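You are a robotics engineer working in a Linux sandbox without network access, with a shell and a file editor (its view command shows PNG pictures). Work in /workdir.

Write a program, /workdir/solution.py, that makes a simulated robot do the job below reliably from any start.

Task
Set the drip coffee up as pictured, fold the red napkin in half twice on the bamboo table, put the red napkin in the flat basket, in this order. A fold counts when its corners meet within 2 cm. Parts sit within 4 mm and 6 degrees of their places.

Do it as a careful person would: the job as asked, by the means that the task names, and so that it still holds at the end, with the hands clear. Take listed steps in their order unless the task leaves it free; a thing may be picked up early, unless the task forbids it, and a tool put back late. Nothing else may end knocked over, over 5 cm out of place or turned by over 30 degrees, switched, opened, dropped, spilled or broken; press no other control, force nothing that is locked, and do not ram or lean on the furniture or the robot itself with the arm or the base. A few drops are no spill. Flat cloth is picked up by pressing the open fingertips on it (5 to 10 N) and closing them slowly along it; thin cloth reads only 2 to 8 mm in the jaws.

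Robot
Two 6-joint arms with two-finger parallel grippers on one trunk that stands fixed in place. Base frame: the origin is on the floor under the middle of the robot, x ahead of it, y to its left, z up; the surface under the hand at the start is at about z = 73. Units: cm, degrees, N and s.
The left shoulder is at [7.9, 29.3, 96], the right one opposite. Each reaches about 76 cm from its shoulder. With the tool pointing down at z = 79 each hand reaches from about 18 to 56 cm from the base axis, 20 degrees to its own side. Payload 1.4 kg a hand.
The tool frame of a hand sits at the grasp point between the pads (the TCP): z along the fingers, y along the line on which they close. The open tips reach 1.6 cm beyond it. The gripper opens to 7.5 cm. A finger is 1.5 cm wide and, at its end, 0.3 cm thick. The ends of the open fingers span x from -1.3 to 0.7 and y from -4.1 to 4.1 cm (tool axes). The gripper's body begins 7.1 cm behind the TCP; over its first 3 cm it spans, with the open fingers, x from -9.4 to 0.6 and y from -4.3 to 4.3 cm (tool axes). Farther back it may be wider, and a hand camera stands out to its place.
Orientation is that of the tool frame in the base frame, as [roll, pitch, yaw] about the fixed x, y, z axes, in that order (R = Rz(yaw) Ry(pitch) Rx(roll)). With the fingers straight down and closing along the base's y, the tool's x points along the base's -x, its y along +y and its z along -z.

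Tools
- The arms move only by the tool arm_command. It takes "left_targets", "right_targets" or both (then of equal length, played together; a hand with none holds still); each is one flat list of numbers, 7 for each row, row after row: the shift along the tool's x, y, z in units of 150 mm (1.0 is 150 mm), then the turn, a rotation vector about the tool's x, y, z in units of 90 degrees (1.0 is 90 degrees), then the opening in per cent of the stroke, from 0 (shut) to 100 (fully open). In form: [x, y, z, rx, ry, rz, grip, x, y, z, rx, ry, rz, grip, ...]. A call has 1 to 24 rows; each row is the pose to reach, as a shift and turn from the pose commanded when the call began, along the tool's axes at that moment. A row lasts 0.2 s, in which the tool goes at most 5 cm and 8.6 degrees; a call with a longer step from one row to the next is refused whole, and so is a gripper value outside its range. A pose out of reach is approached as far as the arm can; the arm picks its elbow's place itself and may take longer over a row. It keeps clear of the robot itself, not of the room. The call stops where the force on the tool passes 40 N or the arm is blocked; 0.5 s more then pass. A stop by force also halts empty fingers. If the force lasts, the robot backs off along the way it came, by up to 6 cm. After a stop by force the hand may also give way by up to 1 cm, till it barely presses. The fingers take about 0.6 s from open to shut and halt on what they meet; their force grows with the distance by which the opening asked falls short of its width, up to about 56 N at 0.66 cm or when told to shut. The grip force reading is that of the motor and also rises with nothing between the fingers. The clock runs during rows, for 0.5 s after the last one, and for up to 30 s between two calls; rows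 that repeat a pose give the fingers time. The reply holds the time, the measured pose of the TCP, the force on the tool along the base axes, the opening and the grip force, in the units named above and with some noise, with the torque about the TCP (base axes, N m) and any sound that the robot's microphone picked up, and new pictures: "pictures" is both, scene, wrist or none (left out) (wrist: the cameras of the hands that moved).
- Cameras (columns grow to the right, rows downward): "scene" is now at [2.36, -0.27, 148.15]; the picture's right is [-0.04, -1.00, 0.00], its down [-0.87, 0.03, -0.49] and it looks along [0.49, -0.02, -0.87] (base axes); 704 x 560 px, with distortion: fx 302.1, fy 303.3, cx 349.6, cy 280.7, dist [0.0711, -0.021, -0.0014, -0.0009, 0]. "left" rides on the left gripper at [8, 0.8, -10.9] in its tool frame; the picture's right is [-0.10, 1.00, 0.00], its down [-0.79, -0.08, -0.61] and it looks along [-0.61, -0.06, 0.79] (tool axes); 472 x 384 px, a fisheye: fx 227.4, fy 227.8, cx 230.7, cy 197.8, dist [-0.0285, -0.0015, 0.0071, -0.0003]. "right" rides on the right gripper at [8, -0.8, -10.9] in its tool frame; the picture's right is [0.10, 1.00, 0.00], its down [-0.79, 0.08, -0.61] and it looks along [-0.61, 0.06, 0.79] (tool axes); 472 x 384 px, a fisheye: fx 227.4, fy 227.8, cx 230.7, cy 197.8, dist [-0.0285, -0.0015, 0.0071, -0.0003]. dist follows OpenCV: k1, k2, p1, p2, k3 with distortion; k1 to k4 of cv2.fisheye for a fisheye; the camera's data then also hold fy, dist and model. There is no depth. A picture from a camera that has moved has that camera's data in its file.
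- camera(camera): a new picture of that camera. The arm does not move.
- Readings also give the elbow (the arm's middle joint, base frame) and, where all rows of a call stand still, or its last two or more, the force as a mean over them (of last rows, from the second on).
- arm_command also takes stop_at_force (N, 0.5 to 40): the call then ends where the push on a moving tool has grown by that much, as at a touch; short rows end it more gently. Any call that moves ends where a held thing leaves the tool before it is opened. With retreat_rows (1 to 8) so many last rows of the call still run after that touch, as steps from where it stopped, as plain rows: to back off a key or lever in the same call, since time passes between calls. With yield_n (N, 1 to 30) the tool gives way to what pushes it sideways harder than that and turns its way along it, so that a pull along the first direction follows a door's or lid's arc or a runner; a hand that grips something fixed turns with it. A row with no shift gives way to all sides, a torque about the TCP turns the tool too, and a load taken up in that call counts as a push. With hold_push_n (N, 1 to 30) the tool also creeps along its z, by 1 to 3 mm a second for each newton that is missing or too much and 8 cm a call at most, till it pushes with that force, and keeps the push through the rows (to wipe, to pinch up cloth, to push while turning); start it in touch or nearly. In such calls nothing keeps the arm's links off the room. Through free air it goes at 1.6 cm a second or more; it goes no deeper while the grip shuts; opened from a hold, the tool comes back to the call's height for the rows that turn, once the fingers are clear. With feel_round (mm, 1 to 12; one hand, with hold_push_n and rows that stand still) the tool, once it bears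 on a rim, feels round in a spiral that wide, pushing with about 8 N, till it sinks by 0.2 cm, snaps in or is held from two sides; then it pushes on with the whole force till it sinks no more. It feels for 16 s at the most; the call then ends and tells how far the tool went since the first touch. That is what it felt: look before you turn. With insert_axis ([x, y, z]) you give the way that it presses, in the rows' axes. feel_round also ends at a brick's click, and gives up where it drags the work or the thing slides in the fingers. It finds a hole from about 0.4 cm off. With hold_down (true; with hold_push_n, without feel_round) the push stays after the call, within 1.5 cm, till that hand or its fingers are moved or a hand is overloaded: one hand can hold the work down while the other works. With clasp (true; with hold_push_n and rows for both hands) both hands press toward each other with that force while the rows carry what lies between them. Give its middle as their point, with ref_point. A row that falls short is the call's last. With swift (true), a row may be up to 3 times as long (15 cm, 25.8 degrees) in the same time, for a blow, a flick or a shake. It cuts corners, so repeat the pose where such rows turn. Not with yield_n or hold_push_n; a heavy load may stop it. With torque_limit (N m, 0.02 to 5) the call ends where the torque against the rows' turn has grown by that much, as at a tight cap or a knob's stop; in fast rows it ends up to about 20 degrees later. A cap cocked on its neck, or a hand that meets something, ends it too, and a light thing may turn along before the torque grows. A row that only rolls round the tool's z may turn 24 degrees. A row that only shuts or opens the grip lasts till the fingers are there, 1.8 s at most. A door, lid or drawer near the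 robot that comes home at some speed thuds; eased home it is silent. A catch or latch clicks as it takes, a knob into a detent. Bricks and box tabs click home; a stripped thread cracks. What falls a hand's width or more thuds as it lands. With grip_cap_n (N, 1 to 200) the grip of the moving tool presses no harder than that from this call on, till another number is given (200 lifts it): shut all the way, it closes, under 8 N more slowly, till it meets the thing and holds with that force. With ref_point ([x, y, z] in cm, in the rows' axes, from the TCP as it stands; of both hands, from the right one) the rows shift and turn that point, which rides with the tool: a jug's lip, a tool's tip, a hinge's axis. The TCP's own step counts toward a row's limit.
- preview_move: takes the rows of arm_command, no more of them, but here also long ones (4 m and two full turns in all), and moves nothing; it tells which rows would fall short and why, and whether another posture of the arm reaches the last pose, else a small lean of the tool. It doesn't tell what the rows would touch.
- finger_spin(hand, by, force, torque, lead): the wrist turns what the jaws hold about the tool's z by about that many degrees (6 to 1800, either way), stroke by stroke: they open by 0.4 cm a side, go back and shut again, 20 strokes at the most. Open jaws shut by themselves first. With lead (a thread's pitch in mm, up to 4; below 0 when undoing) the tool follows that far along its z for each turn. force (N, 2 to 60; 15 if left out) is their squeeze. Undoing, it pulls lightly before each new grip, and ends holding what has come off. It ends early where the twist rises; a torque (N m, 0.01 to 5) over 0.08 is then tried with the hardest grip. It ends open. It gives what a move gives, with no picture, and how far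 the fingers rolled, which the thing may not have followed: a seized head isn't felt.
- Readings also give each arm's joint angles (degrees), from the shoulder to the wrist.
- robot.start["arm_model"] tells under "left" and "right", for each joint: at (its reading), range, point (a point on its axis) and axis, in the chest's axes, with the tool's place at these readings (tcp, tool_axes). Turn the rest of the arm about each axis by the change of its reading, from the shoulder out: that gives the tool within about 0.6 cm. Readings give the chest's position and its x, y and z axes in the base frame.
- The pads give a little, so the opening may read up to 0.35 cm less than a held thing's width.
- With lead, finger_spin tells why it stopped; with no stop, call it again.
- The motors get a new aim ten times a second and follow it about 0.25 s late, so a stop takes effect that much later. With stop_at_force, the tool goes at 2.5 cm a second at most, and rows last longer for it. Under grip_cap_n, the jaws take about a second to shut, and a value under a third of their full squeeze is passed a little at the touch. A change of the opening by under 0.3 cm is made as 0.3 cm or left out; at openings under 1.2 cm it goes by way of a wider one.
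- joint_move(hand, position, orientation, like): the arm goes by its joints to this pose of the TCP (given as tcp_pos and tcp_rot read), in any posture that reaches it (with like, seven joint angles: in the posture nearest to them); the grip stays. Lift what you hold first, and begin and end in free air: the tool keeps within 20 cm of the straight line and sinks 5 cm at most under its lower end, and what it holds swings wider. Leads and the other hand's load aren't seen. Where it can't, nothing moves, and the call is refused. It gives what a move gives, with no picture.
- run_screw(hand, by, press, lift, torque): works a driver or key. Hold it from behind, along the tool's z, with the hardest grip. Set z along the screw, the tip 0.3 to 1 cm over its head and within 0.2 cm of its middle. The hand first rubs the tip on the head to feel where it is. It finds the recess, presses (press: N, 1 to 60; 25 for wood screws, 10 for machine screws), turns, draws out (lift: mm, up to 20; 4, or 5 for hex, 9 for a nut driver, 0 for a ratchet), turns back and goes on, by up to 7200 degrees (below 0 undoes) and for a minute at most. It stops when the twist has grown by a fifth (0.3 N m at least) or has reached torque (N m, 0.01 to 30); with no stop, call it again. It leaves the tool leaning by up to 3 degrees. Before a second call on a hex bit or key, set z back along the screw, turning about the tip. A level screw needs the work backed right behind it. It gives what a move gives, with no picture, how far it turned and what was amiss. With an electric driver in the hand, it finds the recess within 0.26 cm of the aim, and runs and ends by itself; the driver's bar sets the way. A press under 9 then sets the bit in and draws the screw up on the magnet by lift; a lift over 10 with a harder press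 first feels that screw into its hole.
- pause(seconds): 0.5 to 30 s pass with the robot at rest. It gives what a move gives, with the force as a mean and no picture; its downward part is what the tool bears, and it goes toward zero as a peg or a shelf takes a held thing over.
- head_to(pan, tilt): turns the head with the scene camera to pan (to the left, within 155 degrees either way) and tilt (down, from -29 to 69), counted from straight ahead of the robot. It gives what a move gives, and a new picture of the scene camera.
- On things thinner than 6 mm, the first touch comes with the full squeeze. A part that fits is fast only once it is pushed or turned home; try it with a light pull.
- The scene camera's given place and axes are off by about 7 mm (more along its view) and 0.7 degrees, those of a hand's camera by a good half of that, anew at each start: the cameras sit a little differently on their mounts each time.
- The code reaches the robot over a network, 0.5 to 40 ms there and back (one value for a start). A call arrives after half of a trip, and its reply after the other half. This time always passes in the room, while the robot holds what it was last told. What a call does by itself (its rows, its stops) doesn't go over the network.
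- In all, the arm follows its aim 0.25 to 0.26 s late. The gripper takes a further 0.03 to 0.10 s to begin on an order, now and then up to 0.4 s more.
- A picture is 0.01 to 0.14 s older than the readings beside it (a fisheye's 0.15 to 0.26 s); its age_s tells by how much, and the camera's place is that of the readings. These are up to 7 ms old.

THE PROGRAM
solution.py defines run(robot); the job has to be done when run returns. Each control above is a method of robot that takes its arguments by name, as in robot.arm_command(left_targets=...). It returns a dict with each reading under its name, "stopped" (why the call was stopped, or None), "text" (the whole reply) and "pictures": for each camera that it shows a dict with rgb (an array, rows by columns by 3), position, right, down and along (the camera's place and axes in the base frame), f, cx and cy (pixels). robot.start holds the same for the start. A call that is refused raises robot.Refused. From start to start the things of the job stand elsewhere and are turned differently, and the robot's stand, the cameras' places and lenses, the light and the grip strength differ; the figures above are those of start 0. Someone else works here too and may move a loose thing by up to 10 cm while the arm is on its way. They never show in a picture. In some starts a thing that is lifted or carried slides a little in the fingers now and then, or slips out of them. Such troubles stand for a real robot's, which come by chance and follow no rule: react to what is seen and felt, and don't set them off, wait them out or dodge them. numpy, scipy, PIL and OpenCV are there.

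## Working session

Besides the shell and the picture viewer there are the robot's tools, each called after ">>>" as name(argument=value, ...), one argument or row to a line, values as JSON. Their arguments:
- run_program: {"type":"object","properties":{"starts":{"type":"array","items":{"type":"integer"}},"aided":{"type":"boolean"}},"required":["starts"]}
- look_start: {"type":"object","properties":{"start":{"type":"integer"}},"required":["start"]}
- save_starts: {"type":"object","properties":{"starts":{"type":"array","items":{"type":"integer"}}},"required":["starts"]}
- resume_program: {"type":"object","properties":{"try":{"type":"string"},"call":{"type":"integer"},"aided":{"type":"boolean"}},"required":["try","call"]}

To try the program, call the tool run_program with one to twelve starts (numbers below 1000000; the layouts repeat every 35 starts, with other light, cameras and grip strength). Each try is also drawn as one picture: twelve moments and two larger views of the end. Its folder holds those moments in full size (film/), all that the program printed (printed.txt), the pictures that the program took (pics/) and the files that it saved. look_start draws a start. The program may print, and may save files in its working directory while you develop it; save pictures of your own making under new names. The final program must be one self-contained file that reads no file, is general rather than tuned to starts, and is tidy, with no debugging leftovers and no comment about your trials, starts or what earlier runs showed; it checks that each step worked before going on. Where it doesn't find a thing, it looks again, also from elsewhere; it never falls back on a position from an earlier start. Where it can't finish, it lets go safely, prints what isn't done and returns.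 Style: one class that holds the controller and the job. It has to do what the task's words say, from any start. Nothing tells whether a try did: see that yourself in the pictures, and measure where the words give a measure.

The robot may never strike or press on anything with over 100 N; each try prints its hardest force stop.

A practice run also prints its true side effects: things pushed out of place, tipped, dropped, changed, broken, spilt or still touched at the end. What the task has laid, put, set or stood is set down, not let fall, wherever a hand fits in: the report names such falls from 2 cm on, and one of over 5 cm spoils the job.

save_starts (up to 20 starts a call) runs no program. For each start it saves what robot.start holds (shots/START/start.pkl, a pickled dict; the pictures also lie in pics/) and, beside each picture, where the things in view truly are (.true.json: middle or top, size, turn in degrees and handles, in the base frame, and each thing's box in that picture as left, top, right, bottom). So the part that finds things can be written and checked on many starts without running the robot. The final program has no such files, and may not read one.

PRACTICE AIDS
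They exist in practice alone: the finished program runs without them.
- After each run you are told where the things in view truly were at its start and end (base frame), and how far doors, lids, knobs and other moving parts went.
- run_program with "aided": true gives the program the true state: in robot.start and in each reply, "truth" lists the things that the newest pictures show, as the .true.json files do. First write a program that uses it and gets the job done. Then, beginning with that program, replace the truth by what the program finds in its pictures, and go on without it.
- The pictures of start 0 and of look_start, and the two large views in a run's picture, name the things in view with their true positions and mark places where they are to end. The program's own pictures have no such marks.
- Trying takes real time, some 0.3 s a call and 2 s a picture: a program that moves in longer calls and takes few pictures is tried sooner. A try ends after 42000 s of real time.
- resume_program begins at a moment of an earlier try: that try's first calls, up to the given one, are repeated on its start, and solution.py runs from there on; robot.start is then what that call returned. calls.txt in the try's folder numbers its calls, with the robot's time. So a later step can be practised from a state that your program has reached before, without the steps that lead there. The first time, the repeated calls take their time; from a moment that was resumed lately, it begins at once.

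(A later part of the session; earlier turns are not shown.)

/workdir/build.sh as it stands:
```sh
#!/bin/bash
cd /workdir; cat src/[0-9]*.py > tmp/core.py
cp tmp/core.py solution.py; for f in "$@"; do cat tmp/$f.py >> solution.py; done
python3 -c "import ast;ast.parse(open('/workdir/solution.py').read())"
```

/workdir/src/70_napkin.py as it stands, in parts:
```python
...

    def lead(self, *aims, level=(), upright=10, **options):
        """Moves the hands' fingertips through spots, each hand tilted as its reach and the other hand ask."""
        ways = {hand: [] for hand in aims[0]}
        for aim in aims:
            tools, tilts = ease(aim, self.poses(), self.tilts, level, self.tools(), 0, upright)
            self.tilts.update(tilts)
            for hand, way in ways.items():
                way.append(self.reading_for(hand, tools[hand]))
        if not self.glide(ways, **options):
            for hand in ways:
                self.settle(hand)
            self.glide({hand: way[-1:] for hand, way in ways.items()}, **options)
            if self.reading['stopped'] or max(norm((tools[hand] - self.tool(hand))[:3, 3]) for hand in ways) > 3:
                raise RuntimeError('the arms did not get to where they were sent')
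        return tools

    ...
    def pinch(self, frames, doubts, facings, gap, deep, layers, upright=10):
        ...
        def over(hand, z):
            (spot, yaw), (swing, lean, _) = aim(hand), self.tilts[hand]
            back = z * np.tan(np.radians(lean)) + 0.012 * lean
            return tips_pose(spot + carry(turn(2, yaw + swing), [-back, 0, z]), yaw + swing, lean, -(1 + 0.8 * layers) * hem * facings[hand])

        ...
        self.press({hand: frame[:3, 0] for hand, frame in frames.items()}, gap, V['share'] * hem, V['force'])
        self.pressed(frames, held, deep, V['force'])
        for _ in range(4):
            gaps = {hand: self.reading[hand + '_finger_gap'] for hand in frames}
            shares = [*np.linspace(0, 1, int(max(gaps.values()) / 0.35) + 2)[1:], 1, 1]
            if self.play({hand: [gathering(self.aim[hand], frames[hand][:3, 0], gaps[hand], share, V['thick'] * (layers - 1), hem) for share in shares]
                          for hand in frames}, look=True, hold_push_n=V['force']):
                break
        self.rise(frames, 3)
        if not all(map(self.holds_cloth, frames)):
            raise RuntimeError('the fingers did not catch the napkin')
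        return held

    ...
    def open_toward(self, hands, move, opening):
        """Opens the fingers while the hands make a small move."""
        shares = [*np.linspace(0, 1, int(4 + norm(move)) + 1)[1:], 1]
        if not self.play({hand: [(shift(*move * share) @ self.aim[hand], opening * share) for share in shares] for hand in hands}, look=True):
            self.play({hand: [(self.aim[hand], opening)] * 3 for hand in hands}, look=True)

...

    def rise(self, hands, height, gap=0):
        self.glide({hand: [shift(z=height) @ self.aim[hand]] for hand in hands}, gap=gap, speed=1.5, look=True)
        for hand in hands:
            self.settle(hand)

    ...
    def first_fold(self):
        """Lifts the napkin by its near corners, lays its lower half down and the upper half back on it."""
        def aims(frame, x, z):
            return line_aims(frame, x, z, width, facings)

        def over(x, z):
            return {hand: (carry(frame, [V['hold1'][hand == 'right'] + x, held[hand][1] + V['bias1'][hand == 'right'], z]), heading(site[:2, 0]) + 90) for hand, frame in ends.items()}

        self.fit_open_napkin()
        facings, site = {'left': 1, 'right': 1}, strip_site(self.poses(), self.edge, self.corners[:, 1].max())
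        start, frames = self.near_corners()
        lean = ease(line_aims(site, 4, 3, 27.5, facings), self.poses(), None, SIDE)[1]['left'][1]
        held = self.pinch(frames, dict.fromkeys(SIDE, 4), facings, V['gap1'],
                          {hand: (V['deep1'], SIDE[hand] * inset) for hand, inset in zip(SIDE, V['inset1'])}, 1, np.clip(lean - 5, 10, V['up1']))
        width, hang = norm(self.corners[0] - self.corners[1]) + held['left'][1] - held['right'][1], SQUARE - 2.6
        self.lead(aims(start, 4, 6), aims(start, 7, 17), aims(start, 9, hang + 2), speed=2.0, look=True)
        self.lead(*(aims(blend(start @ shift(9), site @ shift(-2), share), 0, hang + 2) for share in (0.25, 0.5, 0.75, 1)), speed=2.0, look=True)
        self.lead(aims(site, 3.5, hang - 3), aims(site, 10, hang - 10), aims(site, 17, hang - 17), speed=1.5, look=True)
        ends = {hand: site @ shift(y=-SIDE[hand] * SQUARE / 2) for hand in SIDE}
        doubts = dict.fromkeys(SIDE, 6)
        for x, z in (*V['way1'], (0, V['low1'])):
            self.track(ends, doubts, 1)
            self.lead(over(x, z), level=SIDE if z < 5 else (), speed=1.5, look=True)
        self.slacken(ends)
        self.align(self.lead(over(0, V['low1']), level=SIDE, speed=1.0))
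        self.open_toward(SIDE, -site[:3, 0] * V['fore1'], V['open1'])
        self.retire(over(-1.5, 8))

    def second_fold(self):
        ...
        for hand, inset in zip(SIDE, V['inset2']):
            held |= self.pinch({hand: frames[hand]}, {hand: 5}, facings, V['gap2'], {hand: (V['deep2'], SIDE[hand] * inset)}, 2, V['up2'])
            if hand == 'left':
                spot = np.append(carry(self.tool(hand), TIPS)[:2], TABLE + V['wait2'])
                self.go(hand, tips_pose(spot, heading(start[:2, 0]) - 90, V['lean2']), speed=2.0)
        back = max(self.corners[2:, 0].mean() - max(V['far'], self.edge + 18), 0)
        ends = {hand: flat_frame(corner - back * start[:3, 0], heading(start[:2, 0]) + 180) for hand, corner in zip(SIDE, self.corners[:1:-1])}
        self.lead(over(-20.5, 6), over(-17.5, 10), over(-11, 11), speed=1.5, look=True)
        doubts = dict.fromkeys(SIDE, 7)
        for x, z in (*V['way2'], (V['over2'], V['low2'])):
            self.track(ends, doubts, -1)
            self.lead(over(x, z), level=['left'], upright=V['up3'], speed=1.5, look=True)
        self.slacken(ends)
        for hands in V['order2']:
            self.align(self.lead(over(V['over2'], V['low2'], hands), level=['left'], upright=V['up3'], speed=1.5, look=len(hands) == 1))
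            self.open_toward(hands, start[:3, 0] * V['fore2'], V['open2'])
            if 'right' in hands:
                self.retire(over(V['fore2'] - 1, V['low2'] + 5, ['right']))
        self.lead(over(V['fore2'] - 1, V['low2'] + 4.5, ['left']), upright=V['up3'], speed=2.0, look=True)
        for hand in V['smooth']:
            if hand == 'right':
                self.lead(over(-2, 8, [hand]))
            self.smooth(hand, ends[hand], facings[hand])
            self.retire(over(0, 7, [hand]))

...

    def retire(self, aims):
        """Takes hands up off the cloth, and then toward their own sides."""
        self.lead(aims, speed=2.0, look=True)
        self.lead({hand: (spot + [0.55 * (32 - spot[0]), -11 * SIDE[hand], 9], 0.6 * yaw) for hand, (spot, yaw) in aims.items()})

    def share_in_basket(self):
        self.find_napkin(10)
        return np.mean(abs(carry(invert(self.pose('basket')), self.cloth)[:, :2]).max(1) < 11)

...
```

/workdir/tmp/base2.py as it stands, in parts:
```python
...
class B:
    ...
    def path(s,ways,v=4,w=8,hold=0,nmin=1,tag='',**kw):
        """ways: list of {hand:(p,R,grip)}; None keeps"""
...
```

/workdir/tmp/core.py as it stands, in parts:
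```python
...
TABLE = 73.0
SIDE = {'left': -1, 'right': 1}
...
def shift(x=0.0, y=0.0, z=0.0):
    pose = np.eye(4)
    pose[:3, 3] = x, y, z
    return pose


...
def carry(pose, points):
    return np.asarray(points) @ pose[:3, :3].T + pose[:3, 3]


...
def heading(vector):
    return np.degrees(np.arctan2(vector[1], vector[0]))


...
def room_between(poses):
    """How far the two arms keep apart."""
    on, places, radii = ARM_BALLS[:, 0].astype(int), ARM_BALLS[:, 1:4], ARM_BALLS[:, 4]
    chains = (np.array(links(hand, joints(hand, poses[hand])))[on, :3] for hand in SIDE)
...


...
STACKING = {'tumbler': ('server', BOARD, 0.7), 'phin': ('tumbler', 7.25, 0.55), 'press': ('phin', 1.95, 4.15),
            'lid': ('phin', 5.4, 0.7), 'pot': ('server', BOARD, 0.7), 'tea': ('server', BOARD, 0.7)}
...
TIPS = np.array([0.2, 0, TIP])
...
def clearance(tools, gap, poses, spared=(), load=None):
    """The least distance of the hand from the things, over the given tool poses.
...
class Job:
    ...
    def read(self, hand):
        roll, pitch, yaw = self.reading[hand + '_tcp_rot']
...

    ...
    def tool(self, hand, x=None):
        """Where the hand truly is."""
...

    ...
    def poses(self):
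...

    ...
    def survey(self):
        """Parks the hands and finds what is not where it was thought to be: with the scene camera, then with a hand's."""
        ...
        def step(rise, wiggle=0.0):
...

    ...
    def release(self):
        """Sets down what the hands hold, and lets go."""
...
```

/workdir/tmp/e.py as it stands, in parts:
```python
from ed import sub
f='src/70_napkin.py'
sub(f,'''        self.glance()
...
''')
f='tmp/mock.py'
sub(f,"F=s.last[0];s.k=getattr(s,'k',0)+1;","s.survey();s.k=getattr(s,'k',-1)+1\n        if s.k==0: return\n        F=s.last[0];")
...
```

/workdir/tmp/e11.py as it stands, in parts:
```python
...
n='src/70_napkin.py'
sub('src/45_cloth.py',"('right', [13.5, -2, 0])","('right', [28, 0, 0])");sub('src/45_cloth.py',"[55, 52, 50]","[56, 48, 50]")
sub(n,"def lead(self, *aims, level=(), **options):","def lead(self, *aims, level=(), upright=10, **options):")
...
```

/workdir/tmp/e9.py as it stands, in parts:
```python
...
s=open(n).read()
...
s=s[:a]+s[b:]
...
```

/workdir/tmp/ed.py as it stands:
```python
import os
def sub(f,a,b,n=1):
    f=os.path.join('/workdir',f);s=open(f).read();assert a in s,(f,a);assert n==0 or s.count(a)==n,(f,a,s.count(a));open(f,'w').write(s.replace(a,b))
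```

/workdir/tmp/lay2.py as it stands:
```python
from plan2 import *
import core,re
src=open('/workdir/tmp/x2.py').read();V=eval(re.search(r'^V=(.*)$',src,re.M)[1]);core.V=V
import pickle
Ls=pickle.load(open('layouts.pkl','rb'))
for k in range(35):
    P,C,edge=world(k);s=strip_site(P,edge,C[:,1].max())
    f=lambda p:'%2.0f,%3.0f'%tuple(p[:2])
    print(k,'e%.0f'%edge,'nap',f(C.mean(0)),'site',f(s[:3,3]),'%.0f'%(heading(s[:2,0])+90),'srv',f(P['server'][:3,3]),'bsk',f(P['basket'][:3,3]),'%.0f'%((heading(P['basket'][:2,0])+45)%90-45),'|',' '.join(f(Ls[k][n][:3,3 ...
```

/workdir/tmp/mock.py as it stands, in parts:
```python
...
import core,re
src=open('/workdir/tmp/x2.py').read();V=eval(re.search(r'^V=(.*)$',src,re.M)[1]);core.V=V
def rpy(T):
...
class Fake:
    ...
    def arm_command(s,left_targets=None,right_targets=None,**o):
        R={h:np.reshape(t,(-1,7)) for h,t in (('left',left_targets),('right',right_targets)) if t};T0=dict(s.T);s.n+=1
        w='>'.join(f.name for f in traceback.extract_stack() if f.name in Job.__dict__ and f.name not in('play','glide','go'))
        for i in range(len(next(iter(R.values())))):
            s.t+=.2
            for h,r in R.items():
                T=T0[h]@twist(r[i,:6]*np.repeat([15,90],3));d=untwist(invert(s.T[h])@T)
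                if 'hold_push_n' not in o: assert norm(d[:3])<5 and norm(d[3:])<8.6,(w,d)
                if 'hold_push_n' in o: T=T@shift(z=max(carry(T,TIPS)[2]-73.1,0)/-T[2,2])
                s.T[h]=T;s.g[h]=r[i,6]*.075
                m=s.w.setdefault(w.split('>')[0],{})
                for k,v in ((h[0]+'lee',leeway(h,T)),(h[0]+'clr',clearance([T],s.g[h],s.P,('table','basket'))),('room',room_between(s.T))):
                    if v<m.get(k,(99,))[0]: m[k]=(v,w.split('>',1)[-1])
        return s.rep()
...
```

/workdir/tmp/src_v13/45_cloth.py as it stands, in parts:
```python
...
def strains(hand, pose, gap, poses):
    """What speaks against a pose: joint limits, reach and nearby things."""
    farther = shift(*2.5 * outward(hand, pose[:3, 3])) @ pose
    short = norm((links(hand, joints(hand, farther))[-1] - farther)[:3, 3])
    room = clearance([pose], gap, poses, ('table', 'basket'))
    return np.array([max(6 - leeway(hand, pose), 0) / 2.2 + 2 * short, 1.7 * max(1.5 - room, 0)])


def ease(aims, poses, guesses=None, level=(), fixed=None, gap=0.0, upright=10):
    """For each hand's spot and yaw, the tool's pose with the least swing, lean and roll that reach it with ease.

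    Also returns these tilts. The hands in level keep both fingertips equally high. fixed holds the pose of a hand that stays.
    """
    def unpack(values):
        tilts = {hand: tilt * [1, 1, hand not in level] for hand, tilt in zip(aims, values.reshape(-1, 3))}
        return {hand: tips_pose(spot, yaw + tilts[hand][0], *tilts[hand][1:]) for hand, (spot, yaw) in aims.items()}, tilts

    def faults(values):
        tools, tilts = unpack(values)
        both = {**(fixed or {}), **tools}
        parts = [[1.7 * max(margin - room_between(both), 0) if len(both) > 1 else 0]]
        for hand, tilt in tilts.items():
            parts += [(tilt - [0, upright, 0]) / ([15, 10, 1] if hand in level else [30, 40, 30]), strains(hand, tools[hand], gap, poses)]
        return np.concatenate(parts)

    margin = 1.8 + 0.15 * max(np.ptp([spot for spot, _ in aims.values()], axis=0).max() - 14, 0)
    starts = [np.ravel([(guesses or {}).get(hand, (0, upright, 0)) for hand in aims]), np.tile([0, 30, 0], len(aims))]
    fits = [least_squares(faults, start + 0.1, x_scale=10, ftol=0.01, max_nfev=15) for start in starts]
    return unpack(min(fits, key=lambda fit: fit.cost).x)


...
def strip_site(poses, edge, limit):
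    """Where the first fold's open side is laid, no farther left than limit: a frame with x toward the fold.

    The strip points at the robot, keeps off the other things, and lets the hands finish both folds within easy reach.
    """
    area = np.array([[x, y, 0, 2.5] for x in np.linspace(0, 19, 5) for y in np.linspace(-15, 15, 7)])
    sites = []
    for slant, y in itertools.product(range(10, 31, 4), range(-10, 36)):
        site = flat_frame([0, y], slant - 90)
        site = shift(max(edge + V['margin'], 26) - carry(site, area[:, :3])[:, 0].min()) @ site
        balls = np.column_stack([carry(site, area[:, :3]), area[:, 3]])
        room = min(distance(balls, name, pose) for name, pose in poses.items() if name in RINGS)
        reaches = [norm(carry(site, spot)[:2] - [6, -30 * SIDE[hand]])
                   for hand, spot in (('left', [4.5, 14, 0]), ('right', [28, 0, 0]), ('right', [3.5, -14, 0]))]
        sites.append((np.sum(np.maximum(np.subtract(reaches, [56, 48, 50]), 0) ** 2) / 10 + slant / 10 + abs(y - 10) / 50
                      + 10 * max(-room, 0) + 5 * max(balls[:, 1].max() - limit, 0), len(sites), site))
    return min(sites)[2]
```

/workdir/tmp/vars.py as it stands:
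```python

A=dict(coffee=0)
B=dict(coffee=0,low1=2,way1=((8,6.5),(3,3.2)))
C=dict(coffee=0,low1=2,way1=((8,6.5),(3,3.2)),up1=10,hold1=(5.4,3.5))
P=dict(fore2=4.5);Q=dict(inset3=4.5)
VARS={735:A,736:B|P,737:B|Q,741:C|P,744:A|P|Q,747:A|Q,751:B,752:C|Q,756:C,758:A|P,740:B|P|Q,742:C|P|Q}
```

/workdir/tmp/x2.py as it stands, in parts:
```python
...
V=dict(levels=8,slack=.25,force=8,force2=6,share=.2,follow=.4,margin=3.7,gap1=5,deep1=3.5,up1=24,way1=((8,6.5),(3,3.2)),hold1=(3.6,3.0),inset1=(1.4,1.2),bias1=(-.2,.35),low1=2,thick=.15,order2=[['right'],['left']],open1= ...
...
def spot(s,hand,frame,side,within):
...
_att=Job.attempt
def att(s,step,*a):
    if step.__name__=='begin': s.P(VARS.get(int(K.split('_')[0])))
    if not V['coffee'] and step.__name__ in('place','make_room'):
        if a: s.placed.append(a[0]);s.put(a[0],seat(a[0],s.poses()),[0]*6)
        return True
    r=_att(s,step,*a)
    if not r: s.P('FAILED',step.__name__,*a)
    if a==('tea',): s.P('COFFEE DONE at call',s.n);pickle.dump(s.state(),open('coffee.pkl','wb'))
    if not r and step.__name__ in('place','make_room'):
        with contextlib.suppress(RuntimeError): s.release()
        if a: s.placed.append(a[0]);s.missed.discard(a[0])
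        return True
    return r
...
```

```bash
cd /workdir; python3 - <<'E'
import sys;sys.path.insert(0,'tmp')
from ed import sub
f='src/70_napkin.py'
sub(f,'''    def lead(self, *aims, level=(), upright=10, **options):
        """Moves the hands' fingertips through spots, each hand tilted as its reach and the other hand ask."""
        ways = {hand: [] for hand in aims[0]}
        for aim in aims:
            tools, tilts = ease(aim, self.poses(), self.tilts, level, self.tools(), 0, upright)
''','''    def lead(self, *aims, level=(), upright=10, onward=(0, 0, 0), **options):
        """Moves the hands' fingertips through spots, each hand tilted so that it has room there and a step onward."""
        ways = {hand: [] for hand in aims[0]}
        for aim in aims:
            tools, tilts = ease(aim, self.poses(), self.tilts, level, self.tools(), 0, upright, onward)
''')
sub(f,"self.lead(over(x, z), level=['left'], upright=V['up3'], speed=1.5, look=True)","self.lead(over(x, z), **style, speed=1.5, look=True)")
sub(f,"hands), level=['left'], upright=V['up3'], speed=1.5, look=len(hands) == 1))","hands), **style, speed=1.5, look=True))")
sub(f,"        doubts = dict.fromkeys(SIDE, 7)\n","        doubts, style = dict.fromkeys(SIDE, 7), dict(level=['left'], upright=V['up3'], onward=start[:3, 0] * V['fore2'])\n")
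sub(f,"self.open_toward(hands, start[:3, 0] * V['fore2'], V['open2'])","self.open_toward(hands, style['onward'], V['open2'])")
sub(f,'''        self.lead(aims, speed=2.0, look=True)
        self.lead({hand: (spot + [0.55 * (32 - spot[0]), -11 * SIDE[hand], 9], 0.6 * yaw) for hand, (spot, yaw) in aims.items()})
''','''        self.lead(aims, speed=2.0, look=True)
        self.lead(*({hand: (spot + [share * (32 - spot[0]), -aside * SIDE[hand], 9], (1 - aside / 28) * yaw) for hand, (spot, yaw) in aims.items()}
                    for share, aside in ((0.3, 0), (0.55, 11))))
''')
f='src/45_cloth.py'
sub(f,"gap=0.0, upright=10):","gap=0.0, upright=10, onward=(0, 0, 0)):")
sub(f,"strains(hand, tools[hand], gap, poses)]","strains(hand, shift(*onward) @ tools[hand], gap, poses)]")
E
./build.sh dbg vars x2; cd tmp; (python3 mock.py 0 2 5 6 7 8 > m1.txt &); python3 mock.py 13 16 22 23 28 29 > m2.txt; sleep 3; cat m1.txt m2.txt | cut -c1-400
```

```text
0 t177 n82  | fir  at [43. 24.] th10 | sec  | sli  | dra   p[([0,21]),([0,21])] [([-9,27,0]),([24,19,0])] p[([0,13])] p[([0,13])] [([-11,39,-3])] [([-0,22,0])] p[([-0,10])]
2 t176 n82  | fir  at [48. 24.] th10 | sec  | sli  | dra   p[([0,21]),([0,21])] [([-10,32,0]),([18,25,0])] p[([0,13])] p[([0,13])] [([-1,35,-6])] [([-0,22,0])] p[([3,19])]
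5 t158 n76  | fir  at [53. 13.] th10 | sec  | sli  | dra   p[([0,21]),([0,21])] [([-20,39,-0]),([8,32,0])] p[([0,13])] p[([0,13])] [([-0,35,-4])] [([0,22,0])] p[([0,12])]
6 t157 n76  | fir  at [43. 10.] th10 | sec room -0.2 retire>lead | sli  | dra   p[([0,14]),([0,14])] [([-14,20,0]),([3,7,0])] p[([0,13])] p[([0,13])] [([-7,37,-3])] [([0,22,0])] p[([-0,10])]
7 t158 n76  | fir llee 0.6 pinch>press rlee -1.9 pinch>press at [41. 10.] th10 | sec room -0.2 retire>lead rclr -0.6 retire>lead | sli  | dra   p[([-17,0]),([-21,-1])] [([-16,17,0]),([5,1,0])] p[([1,12])] p[([0,13])] [([-21,41,-5])] [([0,22,0])] p[([-0,10])]
8 t157 n76  | fir  at [41. 13.] th10 | sec rclr 0.1 retire>lead | sli  | dra   p[([-5,7]),([-0,8])] [([-5,15,0]),([-0,2,0])] p[([1,12])] p[([0,13])] [([-25,44,-9])] [([-0,22,0])] p[([-0,10])]
13 t176 n83  | fir  at [48. 25.] th10 | sec  | sli  | dra   p[([0,21]),([0,21])] [([-10,31,0]),([20,28,0])] p[([0,13])] p[([0,13])] [([-3,36,-6])] [([0,22,0])] p[([1,13])]
16 t158 n76  | fir  at [53. 13.] th10 | sec  | sli  | dra   p[([0,21]),([0,21])] [([-20,39,-0]),([8,32,0])] p[([0,13])] p[([0,13])] [([-0,35,-4])] [([0,22,0])] p[([0,12])]
22 t175 n82  | fir  at [53. 21.] th10 | sec  | sli  | dra   p[([0,21]),([0,21])] [([-19,36,0]),([4,32,0])] p[([0,13])] p[([0,13])] [([-4,35,-11])] [([0,22,0])] p[([2,18])]
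23 t159 n77  | fir llee 0.2 pinch>travel at [48. 15.] th10 | sec room 0.1 retire>lead | sli  | dra   p[([-3,20]),([0,27])] [([-8,27,-0]),([5,21,0])] p[([0,13])] p[([0,13])] [([-0,34,0])] [([-0,22,0])] p[([-0,10])]
28 t178 n83  | fir  at [48. 27.] th10 | sec  | sli  | dra   p[([0,22]),([0,22])] [([-9,30,0]),([23,32,0])] p[([0,13])] p[([0,13])] [([-2,35,-10])] [([0,22,0])] p[([5,21])]
29 t158 n77  | fir llee -0.7 pinch>press rlee -0.3 pinch>press at [41. 12.] th10 | sec rclr 0.1 retire>lead | sli  | dra   p[([-24,-0]),([-24,1])] [([-12,16,0]),([1,2,0])] p[([1,12])] p[([0,13])] [([-26,44,-6])] [([-0,22,0])] p[([-0,10])]
```

```bash
cd /workdir/tmp; python3 lay2.py | cut -d'|' -f1; grep -h "second_fold>lead" ../runs/037_start742/out.txt | cut -c1-120 | head -14; grep "hem [lr] [0-9.]* from" ../runs/037_start742/out.txt | sed -n 13,24p
```

```text
0 e25 nap 46, 20 site 43, 24 10 srv 55, -6 bsk 44,-31 -1 
1 e30 nap 52, 12 site 48, 15 10 srv 62,-20 bsk 48,-43 -1 
2 e30 nap 46, 22 site 48, 24 10 srv 61, -5 bsk 45,-33 -9 
3 e30 nap 50, 18 site 48, 15 10 srv 62,-14 bsk 54,-38 -2 
4 e30 nap 51, 22 site 48, 23 10 srv 67, -5 bsk 46,-33 5 
5 e35 nap 58, 13 site 53, 13 10 srv 70,-15 bsk 54,-43 0 
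6 e25 nap 45,  8 site 43, 10 10 srv 56,-23 bsk 43,-47 5 
7 e20 nap 37,  7 site 41, 10 10 srv 52,-24 bsk 36,-48 -1 
8 e20 nap 42, 16 site 41, 13 10 srv 51,-16 bsk 38,-38 -3 
9 e35 nap 53,  7 site 53, 13 10 srv 64,-24 bsk 54,-48 -4 
10 e30 nap 48, 23 site 48, 23 10 srv 66, -6 bsk 46,-33 -2 
11 e25 nap 42, 23 site 43, 22 10 srv 56, -7 bsk 42,-33 2 
12 e30 nap 48, 12 site 48, 15 10 srv 61,-18 bsk 46,-42 0 
13 e30 nap 50, 26 site 48, 25 10 srv 58, -5 bsk 50,-29 0 
14 e30 nap 51, 18 site 48, 15 10 srv 60,-14 bsk 51,-38 -3 
15 e30 nap 48, 21 site 48, 25 10 srv 60, -4 bsk 55,-33 2 
16 e35 nap 55,  8 site 53, 13 10 srv 66,-25 bsk 54,-48 7 
17 e35 nap 55, 11 site 53, 13 10 srv 66,-22 bsk 51,-43 4 
18 e35 nap 58, 22 site 53, 19 10 srv 67,-10 bsk 52,-33 2 
19 e25 nap 46, 17 site 43, 14 10 srv 62,-14 bsk 41,-37 0 
20 e25 nap 42, 21 site 43, 20 10 srv 54, -9 bsk 38,-33 -1 
21 e30 nap 47, 12 site 48, 15 10 srv 60,-15 bsk 48,-42 5 
22 e35 nap 58, 22 site 53, 21 10 srv 65, -8 bsk 54,-33 -2 
23 e30 nap 48,  7 site 48, 15 10 srv 64,-24 bsk 51,-47 3 
24 e35 nap 56, 11 site 53, 13 10 srv 67,-19 bsk 58,-43 3 
25 e35 nap 57, 18 site 53, 19 10 srv 65,-11 bsk 52,-38 7 
26 e25 nap 41, 12 site 43, 11 10 srv 55,-18 bsk 44,-43 2 
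27 e35 nap 55, 11 site 53, 13 10 srv 66,-21 bsk 55,-42 2 
28 e30 nap 53, 28 site 48, 27 10 srv 62, -2 bsk 60,-28 8 
29 e20 nap 37, 13 site 41, 12 10 srv 50,-18 bsk 39,-43 1 
30 e35 nap 55, 17 site 53, 14 10 srv 66,-15 bsk 53,-37 -2 
31 e35 nap 56, 12 site 53, 13 10 srv 68,-16 bsk 52,-42 -2 
32 e30 nap 47, 18 site 48, 16 10 srv 63,-13 bsk 46,-37 0 
33 e25 nap 48, 12 site 43, 10 10 srv 61,-22 bsk 41,-43 5 
34 e30 nap 50, 16 site 48, 16 10 srv 60,-13 bsk 46,-38 -4 
#62 t149 w1324 second_fold>lead l 34 [31.62  5.48 85.51] lag [-0.2   0.03 -0.08] F [0.1, 0.2, -0.2] gap 0.22 59.9 
#62 t149 w1324 second_fold>lead r 34 [34.8  -5.93 85.78] lag [0.04 0.03 0.26] F [-0.2, -0.7, -0.2] gap 0.9 50.2 
#63 t152 w1355 second_fold>lead l 10 [35.87  7.93 81.11] lag [-0.27 -0.11  0.07] F [-0.6, -0.1, 0.3] gap 0.22 60.2 
#63 t152 w1355 second_fold>lead r 10 [40.64 -3.1  81.32] lag [0.18 0.09 0.42] F [-1.6, -0.1, -0.4] gap 0.9 50.8 
#64 t155 w1384 second_fold>lead l 8 [40.02  9.04 77.23] lag [-0.21 -0.01  0.08] F [-0.6, 1.0, 0.4] gap 0.22 59.9 
#64 t155 w1384 second_fold>lead r 8 [44.03 -2.49 77.41] lag [0.11 0.19 0.42] F [-0.2, -0.8, 0.3] gap 0.9 50.9 
#65 t157 w1408 second_fold>lead l 7 [43.19  9.7  76.25] lag [-0.08 -0.02  0.1 ] F [-1.5, 0.6, 0.0] gap 0.22 59.7 
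#65 t157 w1408 second_fold>lead r 7 [46.85 -2.16 76.36] lag [-0.01  0.16  0.44] F [-0.4, -0.1, 0.1] gap 0.93 51.0 
#66 t158 w1419 second_fold>lead r 3 [46.86 -2.17 76.37] lag [-0.01  0.15  0.43] F [-0.2, -0.8, -0.2] gap 0.93 51.1 
#71 t167 w1508 second_fold>lead l 3 [43.28  9.66 76.23] lag [-0.02 -0.07  0.07] F [-0.2, -0.3, -0.6] gap 0.22 60.2 
#73 t172 w1533 second_fold>lead l 7 [46.78 10.72 80.26] lag [-0.04  0.19 -0.37] F [1.1, 0.0, 0.5] gap 3.01 0.1 
    hem l 5 from [26.   5.6] by [-0.19  0.4   0.  ]
    hem l 2.5 from [25.81  6.  ] by [-0.07 -0.01  0.  ]
    hem l 1.5 from [25.75  5.99] by [-0.01 -0.09  0.  ]
    hem r 5 from [28.6 -8.2] by [-0.64  1.04  0.  ]
    hem r 2.5 from [27.96 -7.16] by [-0.23  0.15  0.  ]
    hem r 1.5 from [27.73 -7.  ] by [-0.14 -0.01  0.  ]
    hem l 7 from [45.38  9.54] by [0.6  1.97 0.  ]
    hem r 7 from [48.98 -4.46] by [1.86 2.17 0.  ]
    hem l 3.5 from [45.98 11.51] by [0.12 0.21 0.  ]
    hem r 3.5 from [50.84 -2.29] by [-0.3  -0.23  0.  ]
    hem l 1.75 from [46.1  11.72] by [0.11 0.12 0.  ]
    hem r 1.75 from [50.54 -2.52] by [ 0.15 -0.15  0.  ]
```

```bash
cd /workdir; python3 - <<'E'
import sys;sys.path.insert(0,'tmp')
from ed import sub
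sub('src/45_cloth.py',"for y in np.linspace(-15, 15, 7)])\n","for y in np.linspace(-15, 15, 7)]\n                    + [[23, y, 12, 4.5] for y in (4, 8, 12)])  # the cloth, and the right hand as it ends the second fold\n")
sub('src/70_napkin.py',"for share, aside in ((0.3, 0), (0.55, 11))))","for share, aside in ((0.15, 3), (0.55, 11))))")
E
./build.sh dbg vars x2; cd tmp; python3 lay2.py | cut -d'|' -f1 | awk '{print $1,$2,$5,$6,$7,$8,$9}' | tr '\n' ';'; (python3 mock.py 0 6 7 8 11 > m1.txt &); python3 mock.py 13 20 23 26 29 > m2.txt; sleep 3; echo; cat m1.txt m2.txt | cut -c1-400
```

```text
0 e25 20 site 43, 27 10;1 e30 12 site 48, 15 10;2 e30 22 site 48, 27 10;3 e30 18 site 48, 19 10;4 e30 22 site 48, 26 10;5 e35 13 site 53, 17 10;6 e25 8 site 43, 10 10;7 e20 7 site 41, 10 10;8 e20 16 site 41, 17 10;9 e35 7 site 53, 13 10;10 e30 23 site 48, 25 10;11 e25 23 site 43, 25 10;12 e30 12 site 48, 15 10;13 e30 26 site 48, 28 10;14 e30 18 site 48, 19 10;15 e30 21 site 48, 28 10;16 e35 8 site 53, 13 10;17 e35 11 site 53, 13 10;18 e35 22 site 53, 23 10;19 e25 17 site 43, 17 10;20 e25 21 site 43, 23 14;21 e30 12 site 48, 18 10;22 e35 22 site 53, 24 10;23 e30 7 site 48, 15 10;24 e35 11 site 53, 13 10;25 e35 18 site 53, 22 10;26 e25 12 site 43, 14 10;27 e35 11 site 53, 13 10;28 e30 28 site 48, 27 10;29 e20 13 site 41, 16 10;30 e35 17 site 53, 17 10;31 e35 12 site 53, 16 10;32 e30 18 site 48, 19 10;33 e25 12 site 43, 10 10;34 e30 16 site 48, 19 10;
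0 t177 n82  | fir  at [43. 27.] th10 | sec  | sli  | dra   p[([0,18]),([0,18])] [([-5,25,0]),([37,25,0])] p[([0,13])] p[([0,13])] [([-10,39,-8])] [([-0,22,0])] p[([-0,10])]
6 t157 n76  | fir  at [43. 10.] th10 | sec  | sli  | dra   p[([0,14]),([0,14])] [([-14,20,0]),([3,7,0])] p[([0,13])] p[([0,13])] [([-7,37,-3])] [([0,22,0])] p[([-0,10])]
7 t157 n76  | fir llee 0.6 pinch>press rlee -1.9 pinch>press at [41. 10.] th10 | sec rclr -0.6 retire>lead | sli  | dra   p[([-17,0]),([-21,-1])] [([-16,17,0]),([5,1,0])] p[([1,12])] p[([0,13])] [([-21,41,-5])] [([0,22,0])] p[([-0,10])]
8 t159 n76  | fir  at [41. 17.] th10 | sec rclr 0.3 retire>lead | sli  | dra   p[([-5,9]),([0,9])] [([-0,15,0]),([3,-2,0])] p[([1,12])] p[([0,13])] [([-24,43,-13])] [([0,22,0])] p[([0,11])]
11 t177 n82  | fir  at [43. 25.] th10 | sec  | sli  | dra   p[([-0,20]),([-0,20])] [([-7,27,0]),([33,21,0])] p[([0,13])] p[([0,13])] [([-12,39,-1])] [([0,22,0])] p[([-0,10])]
13 t177 n84  | fir  at [48. 28.] th10 | sec  | sli  | dra   p[([0,21]),([0,21])] [([-5,31,0]),([22,34,0])] p[([0,13])] p[([-0,14])] [([-4,36,-11])] [([0,22,0])] p[([1,15])]
20 t177 n82  | fir rlee 1.3 open_toward>open_toward at [43. 23.] th14 | sec rclr 0.1 retire>lead | sli  | dra   p[([0,16]),([-3,15])] [([-0,26,0]),([5,16,0])] p[([0,13])] p[([0,13])] [([-20,41,1])] [([-0,22,0])] p[([-0,10])]
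23 t159 n77  | fir llee 0.2 pinch>travel at [48. 15.] th10 | sec  | sli  | dra   p[([-3,20]),([0,27])] [([-8,27,-0]),([5,21,0])] p[([0,13])] p[([0,13])] [([-0,34,0])] [([-0,22,0])] p[([-0,10])]
26 t158 n76  | fir  at [43. 14.] th10 | sec rclr 0.3 retire>lead | sli  | dra   p[([-6,12]),([-9,11])] [([-4,20,0]),([3,10,0])] p[([0,13])] p[([0,13])] [([-11,40,-4])] [([0,22,0])] p[([-0,10])]
29 t159 n77  | fir llee -0.9 pinch>press rlee -0.4 pinch>press at [41. 16.] th10 | sec rclr 0.2 retire>lead | sli  | dra   p[([-23,0]),([-24,1])] [([0,16,0]),([1,3,0])] p[([1,12])] p[([0,13])] [([-25,43,-4])] [([-0,22,0])] p[([-0,10])]
```

```bash
cd /workdir; cp tmp/src_v13/45_cloth.py src/45_cloth.py; python3 - <<'E'
import sys;sys.path.insert(0,'tmp')
from ed import sub
f='src/45_cloth.py'
sub(f,"gap=0.0, upright=10):","gap=0.0, upright=10, onward=(0, 0, 0)):")
sub(f,"strains(hand, tools[hand], gap, poses)]","strains(hand, shift(*onward) @ tools[hand], gap, poses)]")
sub('tmp/mock.py',"                m=s.w.setdefault(","                if V.get('vv') and h=='right' and 'second_fold>re' in w: print(w,carry(T,TIPS),np.array(rpy(T)),'%.1f %.1f'%(clearance([T],s.g[h],s.P,('table','basket')),room_between(s.T)),min(s.P,key=lambda n:clearance([T],s.g[h],{n:s.P[n]})))\n                m=s.w.setdefault(")
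E
./build.sh dbg vars x2; cd tmp; python3 mock.py vv=1 7 | cut -c1-130
```

```text
second_fold>retire>lead [49. -2. 75.] [-171.   40.  -94.] 0.6 1.5 phin
second_fold>retire>lead [48. -2. 76.] [-172.   38.  -92.] -0.2 1.4 phin
second_fold>retire>lead [48. -2. 76.] [-173.   35.  -89.] -0.6 1.2 phin
second_fold>retire>lead [48. -2. 77.] [-174.   31.  -87.] 0.1 1.1 phin
second_fold>retire>lead [48. -2. 78.] [-175.   28.  -84.] 0.1 1.2 lid
second_fold>retire>lead [48. -2. 79.] [-177.   25.  -81.] 0.4 1.3 lid
second_fold>retire>lead [48. -2. 79.] [-178.   23.  -79.] 1.0 1.4 lid
second_fold>retire>lead [48. -2. 80.] [-179.   22.  -78.] 1.4 1.4 lid
second_fold>retire>lead [48. -2. 80.] [-179.   22.  -78.] 1.4 1.4 lid
second_fold>retire>lead [48. -2. 80.] [-179.   22.  -78.] 1.4 1.4 lid
second_fold>retire>lead [47. -2. 80.] [-179.   21.  -79.] 2.0 1.1 lid
second_fold>retire>lead [47. -3. 82.] [-179.   19.  -81.] 3.3 0.8 lid
second_fold>retire>lead [46. -4. 84.] [-179.   16.  -84.] 5.2 0.9 lid
second_fold>retire>lead [46. -4. 86.] [-179.   13.  -87.] 7.6 1.4 lid
second_fold>retire>lead [46. -5. 88.] [-179.   11.  -89.] 9.4 2.1 lid
second_fold>retire>lead [45. -5. 89.] [-179.   10.  -90.] 10.3 2.5 lid
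second_fold>retire>lead [45. -6. 89.] [-179.   10.  -92.] 10.4 3.2 lid
second_fold>retire>lead [44. -7. 89.] [-179.   10.  -97.] 11.0 4.7 lid
second_fold>retire>lead [42. -9. 89.] [-179.   10. -104.] 10.0 6.9 lid
second_fold>retire>lead [ 41. -11.  89.] [-179.   11. -111.] 9.3 8.9 lid
second_fold>retire>lead [ 40. -13.  89.] [-179.   11. -116.] 9.1 10.3 lid
second_fold>retire>lead [ 39. -13.  89.] [-179.   11. -118.] 9.1 10.9 lid
7 t157 n76  | fir llee 0.6 pinch>press rlee -1.9 pinch>press at [41. 10.] th10 | sec rclr -0.6 retire>lead | sli  | dra   p[([-17,
```

```bash
cd /workdir; python3 - <<'E'
import sys,re;sys.path.insert(0,'tmp')
from ed import sub
f='src/70_napkin.py'
s=open(f).read()
a=s.index("    def retire(");b=s.index("    def share_in_basket")
s=s[:a]+'''    def retire(self, hands, height):
        """Takes hands up off the cloth, and then toward their own sides."""
        self.rise(hands, height)
        aims = {}
        for hand in hands:
            spot, yaw = carry(self.tool(hand), TIPS), heading(-self.tool(hand)[:2, 0])
            aims[hand] = np.array([0.45 * spot[0] + 18, spot[1] - 11 * SIDE[hand], TABLE + 17]), 0.6 * yaw
        self.lead(aims)

'''+s[b:]
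open(f,'w').write(s)
sub(f,"self.retire(over(-1.5, 8))","self.retire(SIDE, 6)")
sub(f,"self.retire(over(V['fore2'] - 1, V['low2'] + 5, ['right']))","self.retire(['right'], 8)")
sub(f,"self.retire(over(0, 7, [hand]))","self.retire([hand], 4)")
sub(f,"def rise(self, hands, height, gap=0):","def rise(self, hands, height, gap=None):")
sub(f,"self.rise(frames, 3)","self.rise(frames, 3, 0)")
E
./build.sh dbg vars x2; cd tmp; (python3 mock.py 0 5 6 7 8 11 > m1.txt &); python3 mock.py 13 20 23 26 28 29 > m2.txt; sleep 3; echo; cat m1.txt m2.txt | sed 's/ p\[.*//' | cut -c1-400
```

```text
0 t175 n82  | fir  at [43. 24.] th10 | sec  | sli  | dra  
5 t156 n76  | fir  at [53. 13.] th10 | sec  | sli  | dra  
6 t155 n76  | fir  at [43. 10.] th10 | sec  | sli  | dra  
7 t155 n76  | fir llee 0.6 pinch>press rlee -1.9 pinch>press at [41. 10.] th10 | sec rclr 0.2 retire>rise>rise | sli  | dra  
8 t156 n76  | fir  at [41. 13.] th10 | sec rclr 0.1 retire>rise>rise | sli  | dra  
11 t173 n83  | fir rlee 0.7 open_toward>open_toward at [43. 22.] th10 | sec  | sli  | dra  
13 t174 n83  | fir  at [48. 25.] th10 | sec  | sli  | dra  
20 t173 n83  | fir  at [43. 20.] th10 | sec rclr 0.2 retire>rise>rise | sli  | dra  
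23 t157 n77  | fir llee 0.2 pinch>travel at [48. 15.] th10 | sec  | sli  | dra  
26 t155 n76  | fir  at [43. 11.] th10 | sec  | sli  | dra  
28 t176 n83  | fir  at [48. 27.] th10 | sec  | sli  | dra  
29 t156 n77  | fir llee -0.7 pinch>press rlee -0.3 pinch>press at [41. 12.] th10 | sec rclr 0.1 retire>rise>rise | sli  | dra  
```

```bash
cd /workdir; python3 - <<'E'
import sys,re;sys.path.insert(0,'tmp')
from ed import sub
sub('src/45_cloth.py',"room = clearance([pose], gap, poses, ('table', 'basket'))","room = min(clearance([pose], gap, poses, ('table', 'basket')),\n               clearance([shift(z=z) @ pose for z in (0, 2, 4, 6)], gap, {name: poses[name] for name in STACKING}) - 0.5)")
open('tmp/vars.py','w').write('''
A=dict()
B=dict(inset3=4.5)
C=dict(deep3=7.2,iron=0)
D=dict(gap3=6.5,deep3=9.5,iron=0)
VARS={770:A,772:B,773:C,776:D,777:A,778:B,779:C,783:D,786:A,792:B,796:C,799:D}
''')
E
./build.sh dbg vars x2; cd tmp; (python3 mock.py 0 6 7 8  > m1.txt &); time python3 mock.py 13 20 26 29 > m2.txt; sleep 3; echo; cat m1.txt m2.txt | cut -c1-400
```

```text
0 t175 n82  | fir  at [43. 24.] th10 | sec  | sli  | dra   p[([0,21]),([0,21])] [([-9,27,0]),([24,19,0])] p[([0,13])] p[([0,13])] [([-15,40,-3])] [([-0,22,0])] p[([-0,10])]
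6 t155 n76  | fir  at [43. 10.] th10 | sec  | sli  | dra   p[([0,14]),([0,14])] [([-14,20,0]),([3,7,0])] p[([0,13])] p[([0,13])] [([-9,37,-5])] [([-0,22,0])] p[([-0,10])]
7 t156 n76  | fir llee 0.6 pinch>press rlee -1.9 pinch>press at [41. 10.] th10 | sec  | sli  | dra   p[([-17,0]),([-21,-1])] [([-16,17,0]),([5,1,0])] p[([1,12])] p[([0,13])] [([-20,38,-22])] [([0,22,0])] p[([-0,10])]
8 t156 n76  | fir  at [41. 13.] th10 | sec  | sli  | dra   p[([-5,7]),([-0,8])] [([-5,15,0]),([-0,2,0])] p[([1,12])] p[([0,13])] [([-30,43,-10])] [([0,22,0])] p[([-0,10])]
13 t174 n83  | fir  at [48. 25.] th10 | sec  | sli  | dra   p[([0,21]),([0,21])] [([-10,31,0]),([20,28,0])] p[([0,13])] p[([0,13])] [([-5,36,-6])] [([0,22,0])] p[([1,13])]
20 t173 n83  | fir  at [43. 20.] th10 | sec  | sli  | dra   p[([-0,15]),([-4,13])] [([-10,24,-0]),([13,10,0])] p[([0,13])] p[([0,13])] [([-15,40,-5])] [([-0,22,0])] p[([-0,10])]
26 t155 n76  | fir  at [43. 11.] th10 | sec  | sli  | dra   p[([-7,12]),([-9,10])] [([-13,20,0]),([4,8,0])] p[([0,13])] p[([0,13])] [([-14,40,-6])] [([0,22,0])] p[([-0,10])]
29 t156 n77  | fir llee -0.7 pinch>press rlee -0.3 pinch>press at [41. 12.] th10 | sec  | sli  | dra   p[([-24,-0]),([-24,1])] [([-12,16,0]),([1,2,0])] p[([1,12])] p[([0,13])] [([-31,45,-5])] [([-0,22,0])] p[([-0,10])]
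real	0m45.408s
user	0m44.733s
sys	0m0.094s
```

```bash
cd /workdir; python3 - <<'E'
import sys,re;sys.path.insert(0,'tmp')
from ed import sub
sub('tmp/x2.py',"cap=950","cap=840")
sub('tmp/x2.py',"    r=_att(s,step,*a)\n","    if step.__name__=='stow' and V.get('once',1):\n        try: step();return True\n        except RuntimeError as e: s.P('>>',e);s.release();s.survey();return False\n    r=_att(s,step,*a)\n")
E
./build.sh dbg vars x2
```

```text
(no output)
```

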